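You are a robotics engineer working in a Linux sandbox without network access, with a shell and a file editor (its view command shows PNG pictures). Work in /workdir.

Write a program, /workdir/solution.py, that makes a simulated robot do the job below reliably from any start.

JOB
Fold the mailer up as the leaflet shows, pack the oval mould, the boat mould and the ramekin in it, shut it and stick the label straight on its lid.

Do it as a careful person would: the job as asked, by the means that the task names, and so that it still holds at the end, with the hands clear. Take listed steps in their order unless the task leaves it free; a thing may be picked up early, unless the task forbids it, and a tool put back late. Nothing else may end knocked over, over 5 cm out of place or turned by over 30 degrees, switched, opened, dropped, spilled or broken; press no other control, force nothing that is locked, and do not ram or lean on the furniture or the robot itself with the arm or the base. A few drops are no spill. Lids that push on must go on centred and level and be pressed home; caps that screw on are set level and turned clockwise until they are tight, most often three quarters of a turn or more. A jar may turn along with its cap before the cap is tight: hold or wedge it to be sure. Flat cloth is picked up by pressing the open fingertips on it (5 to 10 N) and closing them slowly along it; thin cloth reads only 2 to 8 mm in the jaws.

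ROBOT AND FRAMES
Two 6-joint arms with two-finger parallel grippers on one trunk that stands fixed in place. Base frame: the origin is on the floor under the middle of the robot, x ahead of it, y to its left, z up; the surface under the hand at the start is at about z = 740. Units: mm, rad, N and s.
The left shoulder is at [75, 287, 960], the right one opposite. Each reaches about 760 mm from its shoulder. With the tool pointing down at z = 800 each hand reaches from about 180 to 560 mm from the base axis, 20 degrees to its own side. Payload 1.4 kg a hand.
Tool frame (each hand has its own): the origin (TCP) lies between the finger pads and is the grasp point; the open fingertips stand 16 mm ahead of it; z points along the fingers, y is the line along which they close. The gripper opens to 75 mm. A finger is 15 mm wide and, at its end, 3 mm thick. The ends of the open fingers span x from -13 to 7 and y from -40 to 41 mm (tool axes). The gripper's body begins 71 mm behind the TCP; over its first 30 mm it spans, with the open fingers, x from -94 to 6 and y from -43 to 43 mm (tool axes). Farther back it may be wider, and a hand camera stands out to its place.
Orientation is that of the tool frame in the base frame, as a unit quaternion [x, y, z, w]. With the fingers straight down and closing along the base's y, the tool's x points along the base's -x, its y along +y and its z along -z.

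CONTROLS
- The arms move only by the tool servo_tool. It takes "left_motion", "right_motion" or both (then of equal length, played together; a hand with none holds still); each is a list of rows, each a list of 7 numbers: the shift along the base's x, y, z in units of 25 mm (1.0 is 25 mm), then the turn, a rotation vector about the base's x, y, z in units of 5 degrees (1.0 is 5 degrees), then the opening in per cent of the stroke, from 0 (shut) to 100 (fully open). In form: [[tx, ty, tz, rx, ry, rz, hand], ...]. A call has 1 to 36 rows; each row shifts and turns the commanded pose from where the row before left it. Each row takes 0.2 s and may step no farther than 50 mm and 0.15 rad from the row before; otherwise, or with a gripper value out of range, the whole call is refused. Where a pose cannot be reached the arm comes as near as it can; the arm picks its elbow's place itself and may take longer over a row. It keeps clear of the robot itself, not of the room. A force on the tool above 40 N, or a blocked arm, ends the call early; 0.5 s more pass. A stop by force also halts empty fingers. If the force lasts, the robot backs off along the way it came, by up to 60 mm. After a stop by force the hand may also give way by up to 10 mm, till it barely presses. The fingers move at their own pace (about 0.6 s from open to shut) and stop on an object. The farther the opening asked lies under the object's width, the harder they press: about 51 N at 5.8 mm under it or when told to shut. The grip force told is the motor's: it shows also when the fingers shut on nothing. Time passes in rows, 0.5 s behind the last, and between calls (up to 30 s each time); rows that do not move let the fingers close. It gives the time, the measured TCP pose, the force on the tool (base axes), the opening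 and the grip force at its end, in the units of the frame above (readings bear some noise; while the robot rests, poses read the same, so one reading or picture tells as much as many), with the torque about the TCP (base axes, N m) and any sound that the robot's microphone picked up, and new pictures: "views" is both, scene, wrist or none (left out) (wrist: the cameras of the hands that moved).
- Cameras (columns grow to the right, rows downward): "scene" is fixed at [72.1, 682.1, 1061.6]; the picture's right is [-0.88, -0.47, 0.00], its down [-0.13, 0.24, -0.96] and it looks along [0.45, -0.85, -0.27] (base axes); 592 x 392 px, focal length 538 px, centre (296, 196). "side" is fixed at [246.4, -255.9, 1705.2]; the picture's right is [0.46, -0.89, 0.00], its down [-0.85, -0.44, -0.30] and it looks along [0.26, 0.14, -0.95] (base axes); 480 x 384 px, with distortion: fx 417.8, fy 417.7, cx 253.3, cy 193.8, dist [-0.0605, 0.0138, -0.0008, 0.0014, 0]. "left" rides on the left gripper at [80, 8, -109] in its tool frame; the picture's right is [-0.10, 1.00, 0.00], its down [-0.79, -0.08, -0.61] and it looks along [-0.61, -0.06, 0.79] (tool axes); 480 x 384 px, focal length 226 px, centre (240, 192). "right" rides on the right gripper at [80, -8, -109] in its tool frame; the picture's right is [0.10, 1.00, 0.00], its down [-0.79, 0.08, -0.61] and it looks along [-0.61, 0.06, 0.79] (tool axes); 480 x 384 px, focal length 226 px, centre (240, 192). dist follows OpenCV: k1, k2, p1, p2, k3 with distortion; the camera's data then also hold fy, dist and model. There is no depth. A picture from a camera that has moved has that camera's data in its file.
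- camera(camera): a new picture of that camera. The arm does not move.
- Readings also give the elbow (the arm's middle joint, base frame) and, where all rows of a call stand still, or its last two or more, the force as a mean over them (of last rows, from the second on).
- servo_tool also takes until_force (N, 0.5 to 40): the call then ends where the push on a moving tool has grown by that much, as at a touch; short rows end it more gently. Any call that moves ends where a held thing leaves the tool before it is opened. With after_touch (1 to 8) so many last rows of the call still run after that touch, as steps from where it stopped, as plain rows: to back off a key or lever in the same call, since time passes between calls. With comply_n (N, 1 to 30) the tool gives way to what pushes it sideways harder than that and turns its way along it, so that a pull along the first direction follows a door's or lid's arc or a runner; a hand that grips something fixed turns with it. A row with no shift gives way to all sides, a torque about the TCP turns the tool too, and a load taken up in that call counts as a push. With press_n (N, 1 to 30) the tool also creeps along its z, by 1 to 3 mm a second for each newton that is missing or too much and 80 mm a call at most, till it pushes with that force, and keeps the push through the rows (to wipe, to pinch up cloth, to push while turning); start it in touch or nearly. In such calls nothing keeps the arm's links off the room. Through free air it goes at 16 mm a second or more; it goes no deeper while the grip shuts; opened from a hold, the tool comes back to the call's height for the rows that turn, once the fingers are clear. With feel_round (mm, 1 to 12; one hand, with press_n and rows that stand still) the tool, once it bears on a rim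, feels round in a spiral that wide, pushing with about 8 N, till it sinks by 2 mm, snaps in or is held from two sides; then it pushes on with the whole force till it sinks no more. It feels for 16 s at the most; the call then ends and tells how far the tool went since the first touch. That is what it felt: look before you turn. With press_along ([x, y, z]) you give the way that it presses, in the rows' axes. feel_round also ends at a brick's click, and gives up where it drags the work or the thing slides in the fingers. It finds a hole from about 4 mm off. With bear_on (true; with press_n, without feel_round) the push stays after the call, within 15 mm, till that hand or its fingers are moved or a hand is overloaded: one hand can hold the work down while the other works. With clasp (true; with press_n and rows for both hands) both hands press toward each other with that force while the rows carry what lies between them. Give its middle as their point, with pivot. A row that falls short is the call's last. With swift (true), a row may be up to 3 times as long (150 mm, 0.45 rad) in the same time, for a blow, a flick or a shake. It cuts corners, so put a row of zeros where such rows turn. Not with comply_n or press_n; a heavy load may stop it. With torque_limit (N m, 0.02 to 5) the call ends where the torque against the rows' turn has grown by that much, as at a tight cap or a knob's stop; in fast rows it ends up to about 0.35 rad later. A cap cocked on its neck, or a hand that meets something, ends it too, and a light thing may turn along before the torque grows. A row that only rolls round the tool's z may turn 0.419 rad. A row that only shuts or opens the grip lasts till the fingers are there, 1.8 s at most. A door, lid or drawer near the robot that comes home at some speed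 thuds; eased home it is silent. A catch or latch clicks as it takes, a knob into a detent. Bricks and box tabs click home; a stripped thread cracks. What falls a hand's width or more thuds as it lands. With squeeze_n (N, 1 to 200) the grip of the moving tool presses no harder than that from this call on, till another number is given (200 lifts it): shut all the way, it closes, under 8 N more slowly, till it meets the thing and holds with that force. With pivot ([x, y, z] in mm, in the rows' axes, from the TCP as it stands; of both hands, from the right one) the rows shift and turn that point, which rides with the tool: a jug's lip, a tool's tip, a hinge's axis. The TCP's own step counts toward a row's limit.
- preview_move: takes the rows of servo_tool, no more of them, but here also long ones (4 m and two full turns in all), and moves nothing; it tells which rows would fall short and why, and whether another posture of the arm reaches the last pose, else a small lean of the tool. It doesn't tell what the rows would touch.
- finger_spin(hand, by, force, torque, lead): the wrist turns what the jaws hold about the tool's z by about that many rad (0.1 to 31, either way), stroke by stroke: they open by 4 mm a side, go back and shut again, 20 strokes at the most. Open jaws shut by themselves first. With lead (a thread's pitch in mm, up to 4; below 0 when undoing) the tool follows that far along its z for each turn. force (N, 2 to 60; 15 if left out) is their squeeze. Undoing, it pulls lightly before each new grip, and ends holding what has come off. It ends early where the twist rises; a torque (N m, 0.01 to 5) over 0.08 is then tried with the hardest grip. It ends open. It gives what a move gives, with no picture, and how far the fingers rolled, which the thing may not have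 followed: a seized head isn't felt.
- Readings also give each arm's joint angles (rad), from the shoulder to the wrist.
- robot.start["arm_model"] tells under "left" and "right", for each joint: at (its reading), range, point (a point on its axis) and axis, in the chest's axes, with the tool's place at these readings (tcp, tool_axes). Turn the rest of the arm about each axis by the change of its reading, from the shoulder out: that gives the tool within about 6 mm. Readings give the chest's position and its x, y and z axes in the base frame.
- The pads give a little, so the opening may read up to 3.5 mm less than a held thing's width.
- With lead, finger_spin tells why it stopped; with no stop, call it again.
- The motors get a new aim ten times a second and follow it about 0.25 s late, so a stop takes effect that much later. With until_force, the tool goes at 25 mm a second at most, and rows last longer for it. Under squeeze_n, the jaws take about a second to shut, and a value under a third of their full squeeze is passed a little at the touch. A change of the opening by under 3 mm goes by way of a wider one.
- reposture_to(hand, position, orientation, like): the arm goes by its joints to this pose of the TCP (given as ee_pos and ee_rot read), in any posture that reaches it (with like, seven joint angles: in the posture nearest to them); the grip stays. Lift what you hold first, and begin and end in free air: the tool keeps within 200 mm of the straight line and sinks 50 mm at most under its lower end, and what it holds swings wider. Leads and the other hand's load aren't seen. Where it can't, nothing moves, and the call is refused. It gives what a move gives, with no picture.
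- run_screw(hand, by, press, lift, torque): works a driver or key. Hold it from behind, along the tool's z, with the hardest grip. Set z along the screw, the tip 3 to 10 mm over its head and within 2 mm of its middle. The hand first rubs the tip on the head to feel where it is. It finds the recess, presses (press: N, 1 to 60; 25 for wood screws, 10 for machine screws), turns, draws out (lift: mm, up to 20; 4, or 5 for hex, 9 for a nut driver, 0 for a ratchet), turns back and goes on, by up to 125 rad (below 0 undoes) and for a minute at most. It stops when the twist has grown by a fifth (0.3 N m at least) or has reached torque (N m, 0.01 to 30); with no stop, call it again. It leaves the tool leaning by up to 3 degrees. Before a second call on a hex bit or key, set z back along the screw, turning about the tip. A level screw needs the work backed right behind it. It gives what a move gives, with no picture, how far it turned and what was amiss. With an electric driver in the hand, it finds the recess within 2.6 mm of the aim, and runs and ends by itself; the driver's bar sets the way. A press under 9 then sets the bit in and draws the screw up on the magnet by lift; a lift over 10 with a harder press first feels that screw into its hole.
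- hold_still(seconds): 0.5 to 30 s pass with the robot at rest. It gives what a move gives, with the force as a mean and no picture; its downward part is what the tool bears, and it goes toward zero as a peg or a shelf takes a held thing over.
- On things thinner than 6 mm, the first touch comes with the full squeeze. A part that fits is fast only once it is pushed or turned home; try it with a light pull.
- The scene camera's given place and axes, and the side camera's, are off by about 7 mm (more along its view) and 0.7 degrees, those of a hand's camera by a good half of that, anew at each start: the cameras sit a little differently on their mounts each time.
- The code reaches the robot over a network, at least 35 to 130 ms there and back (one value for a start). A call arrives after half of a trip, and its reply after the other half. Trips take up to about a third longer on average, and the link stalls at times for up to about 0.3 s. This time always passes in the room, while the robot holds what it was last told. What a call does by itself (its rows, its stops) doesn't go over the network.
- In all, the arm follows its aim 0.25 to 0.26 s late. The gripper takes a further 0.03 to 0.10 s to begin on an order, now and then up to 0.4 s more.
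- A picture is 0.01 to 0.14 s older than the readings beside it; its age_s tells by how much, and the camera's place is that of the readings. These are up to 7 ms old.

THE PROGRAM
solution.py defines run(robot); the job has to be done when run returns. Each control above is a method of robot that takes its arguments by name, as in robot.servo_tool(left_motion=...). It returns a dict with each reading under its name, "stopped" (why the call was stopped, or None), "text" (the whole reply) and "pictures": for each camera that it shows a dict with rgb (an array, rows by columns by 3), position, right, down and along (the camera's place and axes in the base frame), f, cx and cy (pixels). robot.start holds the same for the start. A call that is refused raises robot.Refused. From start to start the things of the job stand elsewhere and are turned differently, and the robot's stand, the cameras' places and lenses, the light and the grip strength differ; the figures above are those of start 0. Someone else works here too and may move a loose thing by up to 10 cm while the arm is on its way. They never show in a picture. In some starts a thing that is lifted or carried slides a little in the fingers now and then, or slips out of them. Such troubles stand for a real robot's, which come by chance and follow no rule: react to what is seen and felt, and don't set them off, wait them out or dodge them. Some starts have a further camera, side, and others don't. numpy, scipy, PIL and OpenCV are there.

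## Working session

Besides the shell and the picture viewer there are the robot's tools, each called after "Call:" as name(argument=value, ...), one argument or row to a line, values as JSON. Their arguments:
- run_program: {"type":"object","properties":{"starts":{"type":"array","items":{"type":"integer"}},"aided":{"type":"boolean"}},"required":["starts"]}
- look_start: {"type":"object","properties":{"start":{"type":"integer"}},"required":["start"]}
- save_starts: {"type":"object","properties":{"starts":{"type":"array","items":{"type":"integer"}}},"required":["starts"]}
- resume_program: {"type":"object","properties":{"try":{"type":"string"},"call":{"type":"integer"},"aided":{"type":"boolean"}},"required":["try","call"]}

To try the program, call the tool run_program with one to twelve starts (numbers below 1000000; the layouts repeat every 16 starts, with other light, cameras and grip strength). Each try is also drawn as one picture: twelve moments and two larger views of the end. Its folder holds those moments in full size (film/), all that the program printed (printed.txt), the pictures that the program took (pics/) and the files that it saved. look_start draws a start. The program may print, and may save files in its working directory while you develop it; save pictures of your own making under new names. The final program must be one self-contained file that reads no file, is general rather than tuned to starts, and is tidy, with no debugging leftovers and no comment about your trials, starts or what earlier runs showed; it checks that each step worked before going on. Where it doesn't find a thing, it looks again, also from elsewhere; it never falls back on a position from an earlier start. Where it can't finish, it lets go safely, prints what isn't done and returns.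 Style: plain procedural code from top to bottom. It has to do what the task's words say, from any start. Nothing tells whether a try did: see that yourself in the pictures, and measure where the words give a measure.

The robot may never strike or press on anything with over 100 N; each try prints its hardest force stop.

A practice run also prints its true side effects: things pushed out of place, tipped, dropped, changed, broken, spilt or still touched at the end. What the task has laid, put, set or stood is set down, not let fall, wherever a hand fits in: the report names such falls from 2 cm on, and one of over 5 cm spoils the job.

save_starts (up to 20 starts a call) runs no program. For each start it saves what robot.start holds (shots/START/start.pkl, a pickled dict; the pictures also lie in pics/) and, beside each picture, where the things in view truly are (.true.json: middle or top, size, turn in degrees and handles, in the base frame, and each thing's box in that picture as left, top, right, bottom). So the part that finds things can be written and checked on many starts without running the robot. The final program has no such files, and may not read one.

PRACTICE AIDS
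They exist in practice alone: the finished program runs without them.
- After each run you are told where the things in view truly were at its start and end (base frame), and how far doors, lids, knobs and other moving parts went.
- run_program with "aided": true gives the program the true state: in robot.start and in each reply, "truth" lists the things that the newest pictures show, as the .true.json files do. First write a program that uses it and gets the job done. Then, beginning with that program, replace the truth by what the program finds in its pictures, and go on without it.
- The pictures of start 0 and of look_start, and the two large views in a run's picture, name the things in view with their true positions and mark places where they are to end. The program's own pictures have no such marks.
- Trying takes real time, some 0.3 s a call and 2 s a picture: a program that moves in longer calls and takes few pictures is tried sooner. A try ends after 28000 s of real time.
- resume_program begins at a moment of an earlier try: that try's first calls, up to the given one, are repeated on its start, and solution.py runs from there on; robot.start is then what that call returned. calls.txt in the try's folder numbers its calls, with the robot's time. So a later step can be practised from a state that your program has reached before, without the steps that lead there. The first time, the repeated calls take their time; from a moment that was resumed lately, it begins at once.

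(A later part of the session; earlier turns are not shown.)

```bash
cd /workdir; cat core.py ops.py
```

```text
import numpy as np
from kin import *
HANDS=('left','right')
OTHER={'left':'right','right':'left'}
KP=np.array([80,80,80,10,10,10.])
BAND=np.radians([[-0.55,-1.7,-1.5,-1.0,-0.75,-0.85],[0.55,1.6,0.9,1.1,0.65,0.8]])
PLAY=np.radians([0.11,0.1,0.05,0.05,0.07,0.03])
FLEX=np.radians([0,0.13,0.1,0.6,0.7,0.2])
LAG=np.array([0,0,0,0.8,0.8,0.8])
TIP=np.array([1,0,16.])
TABLE=740.
S={}
def mark(name): pass
def sag(h,q):
    T,P,A=fk(h,q)
    c=np.array([(P[1]+P[2])/2,(P[2]+P[3])/2,(P[3]+P[4])/2,P[5],T[:3,3]+T[:3,:3]@[-35,0,-90]]); m=np.array([1.2,0.9,0.45,0.35,0.7])*9.81e-3
    tau=[0]+[A[j]@np.cross(m[j-1:]@(c[j-1:]-P[j]),[0,0,-1]) for j in range(1,6)]
    return FLEX*(tau-np.array([0,7,6,0.3,0,0]))
def begin(r):
    for h in HANDS:
        q=six(r,h)
        S[h]=dict(q=q,qc=q.copy(),Tc=readpose(r,h),band=BAND.copy(),way=np.zeros(6),off=np.zeros(6),grip=r[h+'_width'],F=np.zeros(3))
        S[h]['aim']=true_pose(h)
    S['r']=r
def joints(h):
    s=S[h]; return s['q']+s['off']+sag(h,s['q'])
def true_pose(h): return fk(h,joints(h))[0]
def at(T,p): return np.asarray(p,float)@T[:3,:3].T+T[:3,3]
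def tip(h,pt=TIP): return at(true_pose(h),pt)
def tool(az,tilt,roll,p,pt=TIP):
    R=rotv([0,0,np.radians(az)])@rotv([0,np.radians(180-tilt),0])@rotv([0,0,np.radians(roll)])
    return pose(R,np.array(p,float)-R@pt)
def shifted(T,d): return pose(T[:3,:3],T[:3,3]+d)
def line(T0,T1,step=25,rstep=0.1,pt=TIP):
    a,b=at(T0,pt),at(T1,pt); rv=logr(T1[:3,:3]@T0[:3,:3].T)
    n=int(max(1,np.ceil(np.linalg.norm(b-a)/step),np.ceil(np.linalg.norm(rv)/rstep)))
    out=[]
    for t in np.arange(1,n+1)/n:
        R=rotv(rv*t)@T0[:3,:3]; out.append(pose(R,a+(b-a)*t-R@pt))
    return out
def commands(h,track):
    s=S[h]; q=(s['qd'] if np.any(s['F'][:3]) and 'qd' in s else s['q']).copy(); way=s['way'].copy(); seed=joints(h); out=[]; driven=np.zeros(6,bool); first=q; worst=0
    for T,g,F in track:
        seed,err=ik(h,T,seed)
        worst=max(worst,err)
        qd=seed-s['off']; qd=qd-sag(h,qd); d=qd-q; go=np.abs(d)>np.radians([0.06,0.06,0.08,0.12,0.15,0.3])
        way=np.where(go,np.sign(d),way); q=np.where(go,qd,q); driven|=go
        load=np.zeros(6)
        if np.any(F[:3]):
            Tt,P,A=fk(h,seed); load=(np.cross(A,at(Tt,F[3:6] if len(F)>3 else TIP)-P)@F[:3]+(A@F[6:] if len(F)>6 else 0))/1000/KP
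        lead=np.where(way>0,s['band'][1],np.where(way<0,s['band'][0],0))
        out.append((q+lead+load,g,way,q))
    if worst>3: print('UNREACH',h,round(worst),T[:3,3].round())
    if worst>40: raise RuntimeError('out of reach')
    qs=np.array([first]+[o[3] for o in out]); haste=np.r_[LAG*(qs[2:]-qs[:-2])/2,np.zeros((1,6))]
    over=np.max([np.maximum(o[0]-HI,LO-o[0]) for o in out],0)
    if over.max()>0.02: print('CLIP',h,np.degrees(np.maximum(over,0)).round())
    return [(np.clip(o[0]+d,LO,HI),*o[1:]) for o,d in zip(out,haste)],driven
def take(r):
    S['r']=r; S.setdefault('heard',[]).extend(w for w in('click','thud') if w in r['text'])
    for h in HANDS: S[h]['q']=six(r,h)-PLAY*S[h]['way']
def rows_for(plan,n):
    """rows of servo_tool that lead through the planned joint commands, and the plan's index for each row"""
    last={h:S[h]['Tc'] for h in plan}; rows={h:[] for h in plan}; index=[]
    for k in range(n):
        Ts={h:fk(h,plan[h][k][0])[0] for h in plan}
        ds={h:np.r_[Ts[h][:3,3]-last[h][:3,3],logr(Ts[h][:3,:3]@last[h][:3,:3].T)] for h in plan}
        m=int(max(max(np.linalg.norm(d[:3])/49,np.linalg.norm(d[3:])/0.148) for d in ds.values()))+1
        for h,d in ds.items():
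            rows[h]+=[[*map(float,d[:3]/m/25),*map(float,np.degrees(d[3:])/m/5),float(np.clip(plan[h][k][1]/0.75,0,100))]]*m
        last=Ts; index+=[k]*m
    return rows,index,last
def play(robot,tracks,views='none',learn=True,again=3,**opts):
    n=max(len(t) for t in tracks.values()); tracks={h:t+t[-1:]*(n-len(t)) for h,t in tracks.items()}; plan={}; driven={}
    for h,t in tracks.items(): plan[h],driven[h]=commands(h,[(T,t[k-1][1] if 0<k<n-1 else w,F) for k,(T,w,F) in enumerate(t)])
    rows,index,last=rows_for(plan,n)
    for a in range(0,len(index),36):
        r=robot.servo_tool(views=views if a+36>=len(index) else 'none',**{h+'_motion':rows[h][a:a+36] for h in plan},**opts)
        for h in plan: S[h]['way']=plan[h][-1][2]; S[h]['grip']=tracks[h][-1][1]
        take(r)
        if r['stopped']:
            print('STOP',r['stopped'][:70])
            idle={h:[(S[h]['aim'],S[h]['grip'],S[h]['F'])] for h in HANDS if h not in plan}
            for h in HANDS:
                S[h].update(qc=six(r,h),Tc=readpose(r,h))
                if h in plan or not np.any(S[h]['F'][:3]): S[h].update(way=np.zeros(6),aim=true_pose(h),F=np.zeros(3))
            if 'left the tool' not in r['stopped'] or not again: return r
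            k=index[min(a+int(r['stopped'].split('row ')[1].split()[0]),len(index)-1)]
            return play(robot,{**idle,**{h:t[k:]+t[-1:] for h,t in tracks.items()}},views,False,again-1,**opts)
        for k in r:
            if 'reach' in k or 'clear' in k: print('NOTE',k,r[k])
    for h in plan:
        s=S[h]; s.update(qc=plan[h][-1][0],qd=plan[h][-1][3],Tc=last[h],aim=tracks[h][-1][0],F=tracks[h][-1][2])
        if learn and not np.any(s['F'][:3]):
            short=np.clip(plan[h][-1][3]-s['q'],-0.01,0.01)
            for j in np.flatnonzero(driven[h]): s['band'][int(s['way'][j]>0),j]+=0.6*short[j]
    return r
def track(h,poses,grip=None,F=(0,0,0),step=25,rstep=0.1,still=1,start=None):
    g=S[h]['grip'] if grip is None else grip; T0=S[h]['aim'] if start is None else start; out=[]
    for T in poses: out+=line(T0,T,step,rstep); T0=T
    return [(T,g,np.array(F,float)) for T in out+[T0]*still]
def miss(h): return tip(h)-at(S[h]['aim'],TIP)
def settle(robot,hands,tol=1.2):
    for i in range(4):
        off=[h for h in hands if np.linalg.norm(miss(h))>tol]
        if not off: break
        play(robot,{h:track(h,[],still=1) for h in off})
def go(robot,h,*poses,views='none',tol=None,learn=True,opts={},**kw):
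    r=play(robot,{h:track(h,poses,**kw)},views,learn,**opts)
    if tol is not None: settle(robot,[h],tol)
    return S['r']
def lean(h,back,out,spin,p,pt=TIP):
    """tool pose with its point pt at p; the wrist leans toward the robot and to the hand's own side, and spin turns the camera from the robot to that side"""
    s=SIDE[h]; k=np.sin(np.radians(spin))**2; turn=lambda *v:rotv(np.radians(v))
    R=turn(0,-back*k,0)@turn(-out*s,0,0)@turn(0,-back*(1-k),0)@turn(0,0,-spin*s)@np.diag([-1.,1,-1])
    return pose(R,np.array(p,float)-R@pt)
from cal import *
from dev import P,mark
import dev
def bt(az,tilt,roll,p,pt=TIP): return S['box']@tool(az,tilt,roll,p,pt)
def bv(F): return S['box'][:3,:3]@np.array(F,float)
def where(h,pt=TIP): return at(inv(S['box']),tip(h,pt)).round(1)
def finger(side,w=75): return np.array([1,side*w/2,16.])
def hold(robot,h,az,tilt,roll,p,F=12,grip=0):
    go(robot,h,bt(az,tilt,roll,[p[0],p[1],90]),bt(az,tilt,roll,[p[0],p[1],15]),grip=grip,step=35,tol=2)
    go(robot,h,bt(az,tilt,roll,[p[0],p[1],4]),step=5,learn=False)
    go(robot,h,F=(0,0,-F),still=3)
def seq(h,items,g=None,step=8,pt=TIP):
    out=[];T0=S[h]['aim']; g=S[h]['grip'] if g is None else g
    for T,F in items:
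        out+=[(t,g,np.r_[bv(F),pt]) for t in line(T0,T,step,0.1,pt)]; T0=T
    return out+[out[-1]]
def A(*names):
    t={dev.short(a['name']):a['now'] for a in dev.R[0].known.values() if 'now' in a}
    new={dev.short(a['name']) for a in dev.R[0].last.get('truth') or []}
    return ' '.join(f"{n}{'=' if n in new else '~'}{t.get(n,'?')}" for n in names)
def bl(h,att,p,pt=TIP): return S['box']@lean(h,*att,[p[0],p[1]*SIDE[h],p[2]],pt)
def press(robot,h,att,p,F=18,grip=0,z=3):
    go(robot,h,bl(h,att,[*p,z+40]),bl(h,att,[*p,z+10]),grip=grip,step=35,tol=2.5)
    play(robot,{h:track(h,[bl(h,att,[*p,z])],step=5,still=0)+track(h,[],F=(0,0,-F),still=3,start=bl(h,att,[*p,z]))})
def polar(c,r,a): return c[0]+r*np.cos(np.radians(a)),c[1]+r*np.sin(np.radians(a))
def key(att,p,w=0,F=(0,0,0)): return np.r_[att,p,w,F].astype(float)
def kpose(h,k,side=0):
    s=SIDE[h]; pt=np.array([1,side*s*k[6]/2,16.])
    return S['box']@lean(h,*k[:3],k[3:6]*[1,s,1],pt),k[6],np.r_[bv(k[7:]*[1,s,1]),pt]
def path(h,keys,side=0,step=8,fast=30,still=1):
    T,w,F=kpose(h,keys[0],side); F0=F if np.any(S[h]['F'][:3]) else np.zeros(3)
    out=[(t,w,F0) for t in line(S[h]['aim'],T,fast,0.13)[:-1]]+[(T,w,F)]
    for a,b in zip(keys,keys[1:]):
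        n=int(max(1,np.ceil(np.linalg.norm((b-a)[3:6])/step),np.ceil(np.abs(b-a)[:3].max()/6),np.ceil(abs(b-a)[6]/12),np.ceil(np.abs(b-a)[7:].max()/6)))
        out+=[kpose(h,a+(b-a)*t,side) for t in np.arange(1,n+1)/n]
    return out+out[-1:]*still
def run_keys(robot,h,*keys,views='none',tol=None,**kw):
    play(robot,{h:path(h,keys,**kw)},views)
    if tol: settle(robot,[h],tol)
def cs(a): return np.cos(np.radians(a)),np.sin(np.radians(a))
def press(robot,h,att,p,F=18,w=0,z=3):
    run_keys(robot,h,key(att,[*p,z+45],w),key(att,[*p,z+10],w),step=20,tol=2.5)
    run_keys(robot,h,key(att,[*p,z+10],w),key(att,[*p,z],w),key(att,[*p,z],w,(0,0,-F)),step=5,still=2)
def at_box(h,side=0): return where(h,np.array([1,side*SIDE[h]*S['r'][h+'_width']/2,16.]))*[1,SIDE[h],1]
L,R='left','right'
def true_box():
    a=[a for a in dev.R[0].known.values() if a['name']=='mailer'][0]
    return planar(a['centre'][0],a['centre'][1],a['yaw']+90)
def angles():
    m={'front wall':'front','back wall':'back','lid':'lid','tuck flap':'flap'}
    for s,t in(('left','L'),('right','R')):
        m.update({f'{s} outer wall':'outer'+t,f'{s} wall top':'top'+t,f'{s} inner wall':'inner'+t,f'{s} front ear':'fear'+t,f'{s} back ear':'bear'+t,f'{s} lid wing':'wing'+t})
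    return {m[a['name'][7:]]:a['now'] for a in dev.R[0].known.values() if 'now' in a and a['name'][7:] in m}
def sync():
    if 'G' not in S: S['G']=S['box']@inv(true_box())
    S['box']=S['G']@true_box(); S['ang']={'lid':4,**S.get('ang',{}),**angles()}
def both(robot,views='none',**ks): return play(robot,ks,views)
def yielding(h,p,n):
    T,P_,A_=fk(h,joints(h)); return ((np.cross(A_,p-P_)@n)**2/KP).sum()/1000
def push(robot,h,keys,N,side=0,most=14,slack=4,grow=0,log=None,step=6):
    """follow keys whose last three entries give the way of the load, and adapt the push to how far the tip lags"""
    for a,b in zip(keys,keys[1:]):
        N+=grow
        for _ in range(3):
            k=lambda k:np.r_[k[:7],k[7:]*N]
            play(robot,{h:path(h,[k(a),k(b)],side,step)[1:]}); a=b
            T,_,F=kpose(h,b,side); p=tip(h,F[3:]); lag=(at(T,F[3:])-p)@F[:3]
            if log: P(log,b[3:6],at_box(h,side),'N',round(N,1),'lag',round(lag,1))
            N=np.clip(N+0.9*lag/yielding(h,p,F[:3]),0.1,most)
            if lag<slack or N==most: break
    return N
def spot(name,x,y,off,**ang):
    """a point beside a panel, given as on the flat blank, and the panel's inward normal"""
    T=frames(ang)[IDX[name]]; return at(T,[x,y,THICK/2+off]),T[:3,2]
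def ramp(t,ts,vs): return np.interp(t,ts,vs)
def trace(robot,h,tr,n=2,names=(),side=0):
    for i in range(0,len(tr),n):
        play(robot,{h:tr[i:i+n]}); T,_,F=tr[i:i+n][-1]
        P(' tr',(at(inv(S['box'])@T,F[3:] if len(F)>3 else TIP)*[1,SIDE[h],1]),at_box(h,side),A(*names))
```

```bash
cd /workdir; cat steps.py; echo ------------; cat lid.py
```

```text
from ops import *
def under(c,r,t,lean,d=16):
    """tip of a pad that leans by lean and carries the edge of a panel of length r, hinged at c and raised by t"""
    if t<90-lean: return np.array([c-r*cs(t)[0],1.5+r*cs(t)[1]])+d*np.array([cs(lean)[1],-cs(lean)[0]])
    return np.array([c-(r-d)*cs(t)[0],1.5+(r-d)*cs(t)[1]])
def prefold(robot):
    a=(18,20,90)
    both(robot,left=path(L,[key(a,[-125,28,80],75)],-1),right=path(R,[key((5,35,90),[85,30,70])]))
    press(robot,R,(5,35,90),[85,30],18)
    run_keys(robot,L,key(a,[-125,28,30],75),key(a,[-122,28,-15],75),side=-1,step=15,tol=2); P('low',at_box(L,-1))
    def arc(t,N=1.2):
        x,z=under(51.5,160,t,18,np.interp(t,[20,60],[16,24])); c,s=cs(t); return key(a,[x,28,z],max(30,75-t),(N*c,0,N*s*0.3))
    run_keys(robot,L,key(a,[-122,28,-15],75),*[arc(t) for t in np.linspace(0,30,7)],side=-1,step=6); P('arc',at_box(L,-1))
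    def held(t,w):
        c,s=cs(t); return key(a,[51.5-103*c-33*cs(72)[0]-1.5,28,1.5+103*s+33*cs(72)[1]],w)
    run_keys(robot,L,*[arc(t) for t in np.linspace(30,62,7)],held(66,25),side=-1,step=10); P('arc',at_box(L,-1))
    run_keys(robot,L,held(66,25),held(66,10),held(66,0),side=-1,still=3); P('pinch',at_box(L,-1),S['r']['left_width'])
    run_keys(robot,R,key((5,35,90),[85,30,15]),key((5,40,90),[100,90,70]),key((5,40,90),[60,150,130]),step=20); P('free')
    run_keys(robot,L,*[held(t,0)-np.r_[0,0,0,(66-t)/66*25,0,0,0,0,0,0] for t in np.linspace(66,0,8)],side=-1,step=12); P('down',at_box(L,-1))
def fold_front(robot):
    press(robot,R,(8,35,0),[22,50],25); P('hold',at_box(R)); sync()
    def arc(t):
        x,z=under(-51.5,57,t,18,11); c,s=cs(t)
        return key((18,20,90),[x-1.5*s,28,z-1.5*c],np.interp(t,[72,80,120,150],[15,25,25,15]),(s,0,c))
    push(robot,L,[arc(t) for t in (72,72,95,118,132)],3,side=-1,most=4.5); P('front',at_box(L,-1))
    push(robot,L,[arc(t) for t in (132,144,152,158,163,168)],5,side=-1,most=24,grow=2.5,slack=2,log='more')
    free=lambda t:np.r_[arc(t)[:7],0,0,0]
    run_keys(robot,L,*[free(t) for t in (150,130,110,90,70)],key((18,20,90),[-80,28,80],25),mv(HOLD,z=85),side=-1,step=15); P('off')
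def lidkey(t):
    c,s=cs(t); dn=7*s+28*max(c,0); r=np.interp(t,[30,145],[176,170])
    return key((np.interp(t,[30,90],[20,0]),np.interp(t,[30,90],[42,45]),np.interp(t,[100,145],[0,30])),[51.5+r*c+dn*s,55,1.5+r*s-dn*c])
def backkey(b,r,N=0):
    c,s=cs(b); d=ramp(r,[50,170],[3,6])
    return key((0,ramp(r,[45,170],[15,45]),ramp(r,[45,170],[45,23])),[51.5+r*c+d*s,ramp(r,[45,170],[35,55]),1.5+r*s-d*c],0,(-N*s*0.5,0,N*c))
HOLD=key((0,40,0),[-20,136,3])
def fold_back(robot):
    press(robot,L,HOLD[:3],HOLD[3:5],25); sync()
    k=lidkey(25); out=np.r_[0,0,0,0,32,12,0,0,0,0]
    run_keys(robot,R,key((8,35,0),[22,50,20]),key((8,35,0),[30,90,70]),key((20,42,0),[170,150,130]),k+out*2,k+out,step=25); P('by',at_box(R))
    run_keys(robot,R,k+out,k,*[lidkey(t) for t in np.linspace(40,135,10)],step=20); P('lid',at_box(R))
    run_keys(robot,R,lidkey(135),backkey(135,130,1),backkey(135,80,2),backkey(135,45,3.5),step=15); P('slid',at_box(R))
    push(robot,R,[backkey(t,45,1) for t in (135,144,152,158,163,167)],5,most=24,grow=2.5,slack=2,log='more')
    run_keys(robot,R,backkey(160,45),backkey(135,45),backkey(135,80),backkey(135,130),*[lidkey(t) for t in np.linspace(135,80,6)],step=20); P('back')
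    run_keys(robot,R,lidkey(80),lidkey(80)+out*2,key((0,45,0),[100,175,120]),step=25); P('off')
def mv(k,x=0,y=0,z=0,w=0): return k+np.r_[0,0,0,x,y,z,w,0,0,0]
GRIP=key((0,35,90),[-51.5,48,30])
def grip_front(robot,h):
    run_keys(robot,h,mv(GRIP,-7,30,55,50),mv(GRIP,-7,0,0,50),step=15,tol=2)
    run_keys(robot,h,mv(GRIP,-7,0,0,50),mv(GRIP,0,0,0,12),GRIP,still=3); P('grip',at_box(h),S['r'][h+'_width'])
def ungrip(robot,h):
    run_keys(robot,h,GRIP,mv(GRIP,-3,0,0,30),mv(GRIP,-3,35,50,30),step=20)
def earkey(sg,e):
    if sg>0:
        p,n=spot('bearL',51.5+ramp(e,[-60,-30,45,90],[24,16,16,22]),84.8+ramp(e,[-60,-30],[33,34]),-ramp(e,[-60,0,60],[14,10,6]),back=ramp(e,[-60,0,90,120,155],[86,88,88,86,84]),bearL=e)
        att=(ramp(e,[25,55,80,115,150],[0,20,42,48,53]),ramp(e,[45,122,150],[45,18,10]),0)
    else:
        p,n=spot('fearL',-51.5-24,84.8+36,-ramp(e,[-60,0,60],[14,9,6]),front=90,fearL=e)
        att=(ramp(e,[0,90,135],[20,12,6]),ramp(e,[0,60],[20,30]),90)
    return key(att,p,0,n*ramp(e,[-30,0,90,140],[0,0.8,1,2.6 if sg>0 else 1.6]))
def free(k): return np.r_[k[:7],0,0,0]
def fold_ear(robot,h,sg):
    k=earkey(sg,-62); end=165 if sg>0 else 155
    run_keys(robot,h,*([key((0,45,0),[60,165,90]),mv(k,10,55,50),mv(k,10)] if sg>0 else [key((15,35,60),[-30,165,100]),mv(k,z=55)]),k,step=20,tol=2.5); P('at',at_box(h))
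    for a,b in((-58,90),(90,end)):
        run_keys(robot,h,*[earkey(sg,e) for e in np.linspace(a,b,9 if b==90 else 6)],step=12); P('ear',b,earkey(sg,b)[3:6],at_box(h))
    run_keys(robot,h,free(earkey(sg,end)),free(earkey(sg,115)),free(earkey(sg,85)),mv(free(earkey(sg,72)),0,15,45),step=15); P('off',W())
LID=key((2,40,90),[55,45,135])
def grip_lid(robot,h):
    run_keys(robot,h,key((5,40,60),[30,190,170],75),mv(LID,5,95,75,75),mv(LID,5,w=75),step=20,tol=3)
    run_keys(robot,h,mv(LID,5,w=75),mv(LID,w=15),LID,LID,LID+np.r_[np.zeros(9),-5],still=2); P('lid',at_box(h),S['r'][h+'_width'],W())
def ungrip_lid(robot,h):
    run_keys(robot,h,LID,mv(LID,w=30),mv(LID,0,95,75,30),key((5,40,60),[20,190,150],30),step=25)
def nudge_back(robot,h):
    k=key((0,45,0),[62,55,150])
    run_keys(robot,h,key((15,45,0),[20,165,110]),mv(k,60,100,0),mv(k,60),step=25)
    run_keys(robot,h,mv(k,60),k,step=12,still=2); P('nudge',at_box(h),W())
    run_keys(robot,h,mv(k,20),mv(k,20,105),step=25)
def anchor(h): S[h]['held']=true_pose(h)
def carry(robot,h,B):
    go(robot,h,B@inv(S['box'])@S[h]['aim'],step=10,rstep=0.04,learn=False); S['box']=B
def rolled(h,a,F=0):
    c=np.array([0,88.2*SIDE[h],0]); Rm=rotv([-np.radians(a)*SIDE[h],0,0]); B=S['box']
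    return track(h,[B@pose(Rm,c-Rm@c)@inv(B)@S[h]['held']],step=5,rstep=0.03,still=0)+[(S[h]['held'],S[h]['grip'],np.array([0,0,-F]))]*(F>0)
def sidekey(a):
    c,s=cs(a); r=104; d=np.interp(a,[15,60],[14,6])
    return key((np.interp(a,[20,70],[15,40]),np.interp(a,[45,90],[40,20]),0),[-8,88.2+r*c+d*s,1.5+r*s-d*c],0,(0,-s*0.8,c*0.8))
def overkey(b):
    c,s=cs(b); r=np.interp(b,[0,90],[46,48]); d=np.interp(b,[0,70],[6,1.5]); y=87-r*s+d*c
    return key((40,np.interp(b,[0,75],[20,0]),0),[-8,y,59.6+r*c+d*s],np.interp(b,[30,75],[0,57]),(0,-c*1.8,-s*1.8))
def tuckkey(b):
    c,s=cs(b); r=42; y=81.4-r*c-1.5*s
    return key((40,0,0),[np.interp(b,[0,60],[-8,0]),y,59.6-r*s+1.5*c+ramp(b,[65,90],[0,7])],np.interp(b,[0,60,90],[96,92,89.9])-y,(0,0,-2*c))
def roll_side(robot,h):
    o=OTHER[h]; a=(20,40,0)
    both(robot,**{h:path(h,[key(a,[0,215,130]),key(a,[0,232,85])]),o:rolled(o,17)}); P('rolled',W())
    run_keys(robot,h,key(a,[0,232,85]),key(a,[0,220,58]),key(a,[0,188,56]),sidekey(42),step=12); P('under',at_box(h))
    both(robot,**{h:path(h,[sidekey(t) for t in(42,51,60)]),o:rolled(o,0)}); P('60',at_box(h),W())
    run_keys(robot,h,*[sidekey(t) for t in np.linspace(60,90,5)]); P('side',at_box(h),W())
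    run_keys(robot,h,*[overkey(t) for t in np.linspace(0,90,10)],side=-1); P('over',overkey(90)[3:6],at_box(h,-1))
    mark('over'+h); tuck(robot,h,0)
    for _ in range(2):
        if 'click' in S['heard']: break
        run_keys(robot,h,key((40,35,0),[-8,83,115],70),key((40,35,0),[-8,81,76],70),key((40,35,0),[-8,34,80],70,(0,-3.5,0)),key((40,10,0),[-8,42,54],50,(0,-2,0)),tuckkey(35),side=-1); P('again',at_box(h,-1))
        tuck(robot,h,35)
    if 'click' not in S['heard']: raise RuntimeError('side not latched')
    run_keys(robot,h,key((30,20,0),[-20,135,110],10),step=20)
def jaw(robot,h,w,**opts):
    r=robot.servo_tool(**{h+'_motion':[[0,0,0,0,0,0,float(w/0.75)]]},**opts); S[h]['grip']=w; take(r)
    return r[h+'_width'],r[h+'_grip_force']
def tuck(robot,h,first):
    S['heard']=[]; log=lambda n:P(n,at_box(h,-1),S['r'][h+'_width'],S['r'][h+'_grip_force'],S['heard'],A(h[0].upper()+'top',h[0].upper()+'inner'))
    for t0,t1 in((first,60),(60,90)): run_keys(robot,h,*[tuckkey(t) for t in np.linspace(t0,t1,4)],side=-1,step=5)
    log('tuck'); k=key((40,0,0),[0,84.8,25],15); w=9.7; width=S['r'][h+'_width']
    for i in range(8):
        if 'click' in S['heard']: break
        if i: run_keys(robot,h,k)
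        if i or width>10.3: width=jaw(robot,h,w)[0]
        play(robot,{h:path(h,[np.r_[k[:5],21,S[h]['grip'],0,0,-6]],still=1)}); log((round(w,1),width)); jaw(robot,h,15)
        w+=0.3*(width<9.5)-0.3*(width>10.3)
    jaw(robot,h,25); run_keys(robot,h,mv(k,w=10),mv(k,z=59,w=10),step=20); log('off')
    seat(robot,h)
def seat(robot,h):
    a=(25,45,0)
    run_keys(robot,h,key((35,10,0),[0,75,90]),key(a,[3,63,75]),key(a,[3,63,54]),key(a,[3,63,54],0,(0,0,-10)),step=10,still=2); P('seat',at_box(h),S['heard'])
    run_keys(robot,h,key(a,[3,63,54]),key(a,[0,70,90]),step=20); P('off',S['heard'])
def sound(): return [l for l in S['r']['text'].split('\n') if not l.startswith(('left_','right_','chest','time_s','left joints','right joints','stops'))]
def swap(robot,h):
    o=OTHER[h]; run_keys(robot,h,mv(GRIP,-7,70,75,50),step=25)
    ungrip(robot,o); run_keys(robot,o,key((15,35,60),[-70,150,100])); sync(); grip_front(robot,h)
def W(): return A('front','back','lid')
def run(robot):
    robot.camera(camera='side')
    fold_front(robot); mark('front'); fold_back(robot); mark('back'); ears(robot)
def ears(robot):
    robot.camera(camera='side'); sync()
    run_keys(robot,R,key((0,45,0),[100,175,120]),key((0,35,60),[-30,150,130]),step=25)
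    grip_front(robot,R); run_keys(robot,L,mv(HOLD,z=15),mv(HOLD,-20,20,80)); sync(); carry(robot,R,planar(392,-10,0)); sync()
    grip_lid(robot,L); ungrip(robot,R); sync(); fold_ear(robot,R,1); mark('bearR')
    ungrip_lid(robot,L); sync(); grip_lid(robot,R); sync(); fold_ear(robot,L,1); mark('bearL'); sides(robot)
def sides(robot):
    robot.camera(camera='side'); sync()
    run_keys(robot,L,key((15,35,60),[-70,150,100]),step=25); grip_front(robot,L); ungrip_lid(robot,R); sync(); fold_ear(robot,R,-1); mark('ears')
    sync(); anchor(L); roll_side(robot,R); mark('sideR')
    swap(robot,R); sync(); fold_ear(robot,L,-1); sync(); anchor(R); roll_side(robot,L); mark('sideL')
def t(robot):
    robot.camera(camera='side'); sync()
    anchor(L); roll_side(robot,R); mark('sideR')
    swap(robot,R); sync(); fold_ear(robot,L,-1); sync(); anchor(R); roll_side(robot,L); mark('sideL')
    ungrip(robot,R); robot.camera(camera='side'); robot.camera(camera='scene')
------------
from steps import *
def lidpt(lam,r,d,y):
    """a point r along the lid from its crease and d in front of it, the lid being tipped forward by lam"""
    c,s=cs(lam); return np.array([53-r*s-d*c,y,59.1+r*c-d*s])
def load(k,F): return np.r_[k[:7],F]
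def steady(o,down,F=np.zeros(3),p=np.zeros(3)):
    """a row that keeps a holding hand where it took hold, bearing down and taking up the other hand's force F at p"""
    T=S[o]['held']; return [(T,0,np.r_[[0,0,-down]-F,TIP,np.cross(p-at(T,TIP),-F)])]
def take_lid(robot,o):
    """the box's frame follows this hand from now on, as if the lid that it pinches stood upright"""
    p=at_box(o); S['box']=S['box']@shifted(np.eye(4),[p[0]+S['r'][o+'_width']/2-53.7,0,0])
    anchor(o); S[o].update(rel=inv(S[o]['held'])@S['box'],way=np.zeros(6),F=np.zeros(3)); play(robot,{o:steady(o,4)})
def creep(robot,h,keyat,hinge,axes,first,last,N,name):
    """bend a panel of the lid step by step with one fingertip, pushing as hard as it takes"""
    o=OTHER[h]; grid=np.linspace(first,last+30,30)
    bearing=lambda p:np.degrees(np.arctan2(-(p-hinge)[0],(p-hinge)[axes]))%360
    table=np.unwrap([bearing(keyat(t)[3:6]) for t in grid],period=360); table-=360*(table[0]>180); goal=first
    for i in range(24):
        S['box']=true_pose(o)@S[o]['rel']; p=at_box(h,-1); a=np.interp((bearing(p)+90)%360-90,table,grid)
        P('creep',round(a),'r',round(np.hypot(*(p-hinge)[[0,axes]])),'N',round(N,1),p,A(name,'lid'))
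        if a>last-5 and goal==last: return
        if i: N=np.clip(N+np.clip((goal-a-4)/8,-1,1),2.5,9)
        goal=min(a+20,last); S[h]['F']=np.zeros(3); tr=[kpose(h,load(keyat(t),keyat(t)[7:]*N),-1) for t in((a+goal)/2,goal,goal)]
        play(robot,{h:tr,o:[steady(o,4,0.8*F[:3]*[1,1,0],at(T,F[3:]))[0] for T,_,F in tr]})
    raise RuntimeError(name)
def wingkey(w):
    c,s=cs(w); r=ramp(w,[100,150],[36,33]); d=r*s-ramp(w,[0,45,90,135],[8,6,3,1.5])*c; y=77+r*c+ramp(w,[0,90,150],[0,4,2])*s
    gap=ramp(w,[50,85],[0,d+8]) if w<85 else d+ramp(w,[85,150,175],[8,4,-4])
    return key((0,ramp(w,[80,150],[55,74]),90),lidpt(0,47,d,y),max(gap,0),(-c,-s,0))
def fold_wing(robot,h):
    k=free(wingkey(-28)); o=OTHER[h]
    run_keys(robot,h,key((5,45,80),[30,190,150]),mv(k,0,45,25),k,side=-1,step=20,tol=3); P('at',at_box(h,-1))
    run_keys(robot,h,k,free(wingkey(5)),side=-1)
    creep(robot,h,wingkey,lidpt(0,47,0,77),1,0,145,2.5,h[0].upper()+'wing')
    play(robot,{h:path(h,[load(wingkey(w),wingkey(w)[7:]*N) for w,N in((145,3),(160,2),(175,0))],side=-1,still=2),o:steady(o,4)}); P('flat',S['r'][h+'_width'],at_box(h))
    run_keys(robot,h,*[free(wingkey(w)) for w in(175,150,120,100)],mv(free(wingkey(100)),0,60,25),side=-1,step=15); P('off',W())
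TOP=key((2,35,90),lidpt(0,84,0,42))
def grip_top(robot,h):
    run_keys(robot,h,key((5,40,70),[30,170,210],60),mv(TOP,0,55,80,60),mv(TOP,w=60),step=20,tol=3)
    run_keys(robot,h,mv(TOP,w=60),mv(TOP,w=15),TOP,still=3); P('top',at_box(h),S['r'][h+'_width'],W()); sync(); take_lid(robot,h)
def ungrip_top(robot,h):
    k=np.r_[TOP[:3],at_box(h),0,0,0,0]
    run_keys(robot,h,k,mv(k,w=30),mv(k,0,55,80,30),key((5,40,70),[20,170,210],30),step=25)
def flappt(lam,f,rho,off,y):
    c,s=cs(f); return lidpt(lam,100.9+rho*c+off*s,rho*s-off*c,y)
def twistkey(lam,f,w=0,rho=14): return key((lam+f,25,90),flappt(lam,f,rho,0,25),w)
def fold_flap(robot,h):
    log=lambda n:P(n,at_box(h),S['r'][h+'_width'],A('flap','lid','back','Lwing','Rwing'))
    run_keys(robot,h,twistkey(0,0,50,85)+np.r_[0,0,0,0,35,0,0,0,0,0],twistkey(0,0,50),step=20,tol=2)
    run_keys(robot,h,twistkey(0,0,50),twistkey(0,0,15),twistkey(0,0),still=3); log('pinch')
    for a,b in(((0,0),(-15,55)),((-15,55),(-34,112))):
        run_keys(robot,h,load(twistkey(*a),(0,0,-2)),load(twistkey(*b),(0,0,-2)),still=4); log(b)
    run_keys(robot,h,twistkey(-34,112),twistkey(-22,85),twistkey(-8,58)); log('back')
    run_keys(robot,h,twistkey(-8,58),twistkey(-8,58,30),twistkey(-8,58,30,75)+np.r_[0,0,0,0,28,0,0,0,0,0],step=15); log('off')
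def closekey(lam,f,back,w,N,off=1.5):
    c,s=cs(lam+f); return key((back,45,90),flappt(lam,f,36,off,35),w,(-N*c,0,-N*s))
def rearkey(lam,back,w,N):
    k=key((back,45,90),lidpt(lam,66,-1.5,35),w,(0,0,-N)); return mv(k,-w*cs(back)[0],0,-w*cs(back)[1])
def shut(robot,h):
    log=lambda n:P(n,at_box(h,1),at_box(h,-1),S['r'][h+'_width'],A('flap','lid','back','Lwing','Rwing'),at_box(OTHER[h]))
    k=closekey(-8,58,0,60,0,12); S['heard']=[]
    run_keys(robot,h,mv(k,-15,15,35),k,side=-1,step=15,tol=2); log('at')
    keys=[k,closekey(-8,60,0,60,0.5),closekey(-4,85,0,55,1.7),closekey(5,105,0,48,2.8),closekey(18,119,0,42,3.5),closekey(34,120,14,41,3.6),closekey(50,120,30,41,3.6),closekey(60,120,39,41,3.6),closekey(67,115,45,41,3.3),rearkey(72,11,48,2),rearkey(82,6,60,3),rearkey(93,5,62,8)]
    for a,b in zip(keys,keys[1:]): run_keys(robot,h,a,b,side=-1,step=6); log('close')
    run_keys(robot,h,rearkey(85,5,62,0),rearkey(60,5,62,0),key((10,45,90),[-60,130,150],40),side=-1,step=15); log(S['heard'])
STRIP=key((10,33,0),[0,84.5,61])
def hold_strip(robot,h):
    run_keys(robot,h,key((15,40,0),[-20,170,150]),mv(STRIP,0,25,45),mv(STRIP,z=9),step=20,tol=2)
    run_keys(robot,h,mv(STRIP,z=9),mv(STRIP,z=-1),load(mv(STRIP,z=-1),(0,-2,-10)),step=4,still=2); P('strip',at_box(h))
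def fresh(robot,h):
    r=robot.hold_still(seconds=0.5); p=np.array(r[h+'_ee_pos'])+[0,0,15]
    take(robot.reposture_to(hand=h,position=list(p),orientation=list(r[h+'_ee_rot']),like=list(r[h+'_joint angles'])))
    S[h].update(Tc=pose(readpose(r,h)[:3,:3],p),aim=true_pose(h),way=np.zeros(6))
def lid(robot):
    robot.camera(camera='side'); fresh(robot,L); sync(); carry(robot,R,planar(412,10,0)); ungrip(robot,R); sync(); wings(robot)
def wings(robot):
    grip_top(robot,R); fold_wing(robot,L); sync(); grip_top(robot,L); ungrip_top(robot,R); fold_wing(robot,R); ungrip_top(robot,L); mark('wings'); t2(robot)
def t2(robot):
    robot.camera(camera='side'); sync(); assert min(S['ang']['wingL'],S['ang']['wingR'])>85
    hold_strip(robot,L); sync(); fold_flap(robot,R); mark('flap'); shut(robot,R); run_keys(robot,L,STRIP,mv(STRIP,0,40,60),step=20); mark('shut'); robot.hold_still(seconds=10); robot.camera(camera='side'); robot.camera(camera='scene'); P(W())
def t(robot):
    robot.camera(camera='side'); sync()
    anchor(L); roll_side(robot,R); mark('sideR')
    swap(robot,R); sync(); fold_ear(robot,L,-1); sync(); anchor(R); roll_side(robot,L); mark('sideL'); lid(robot)
```

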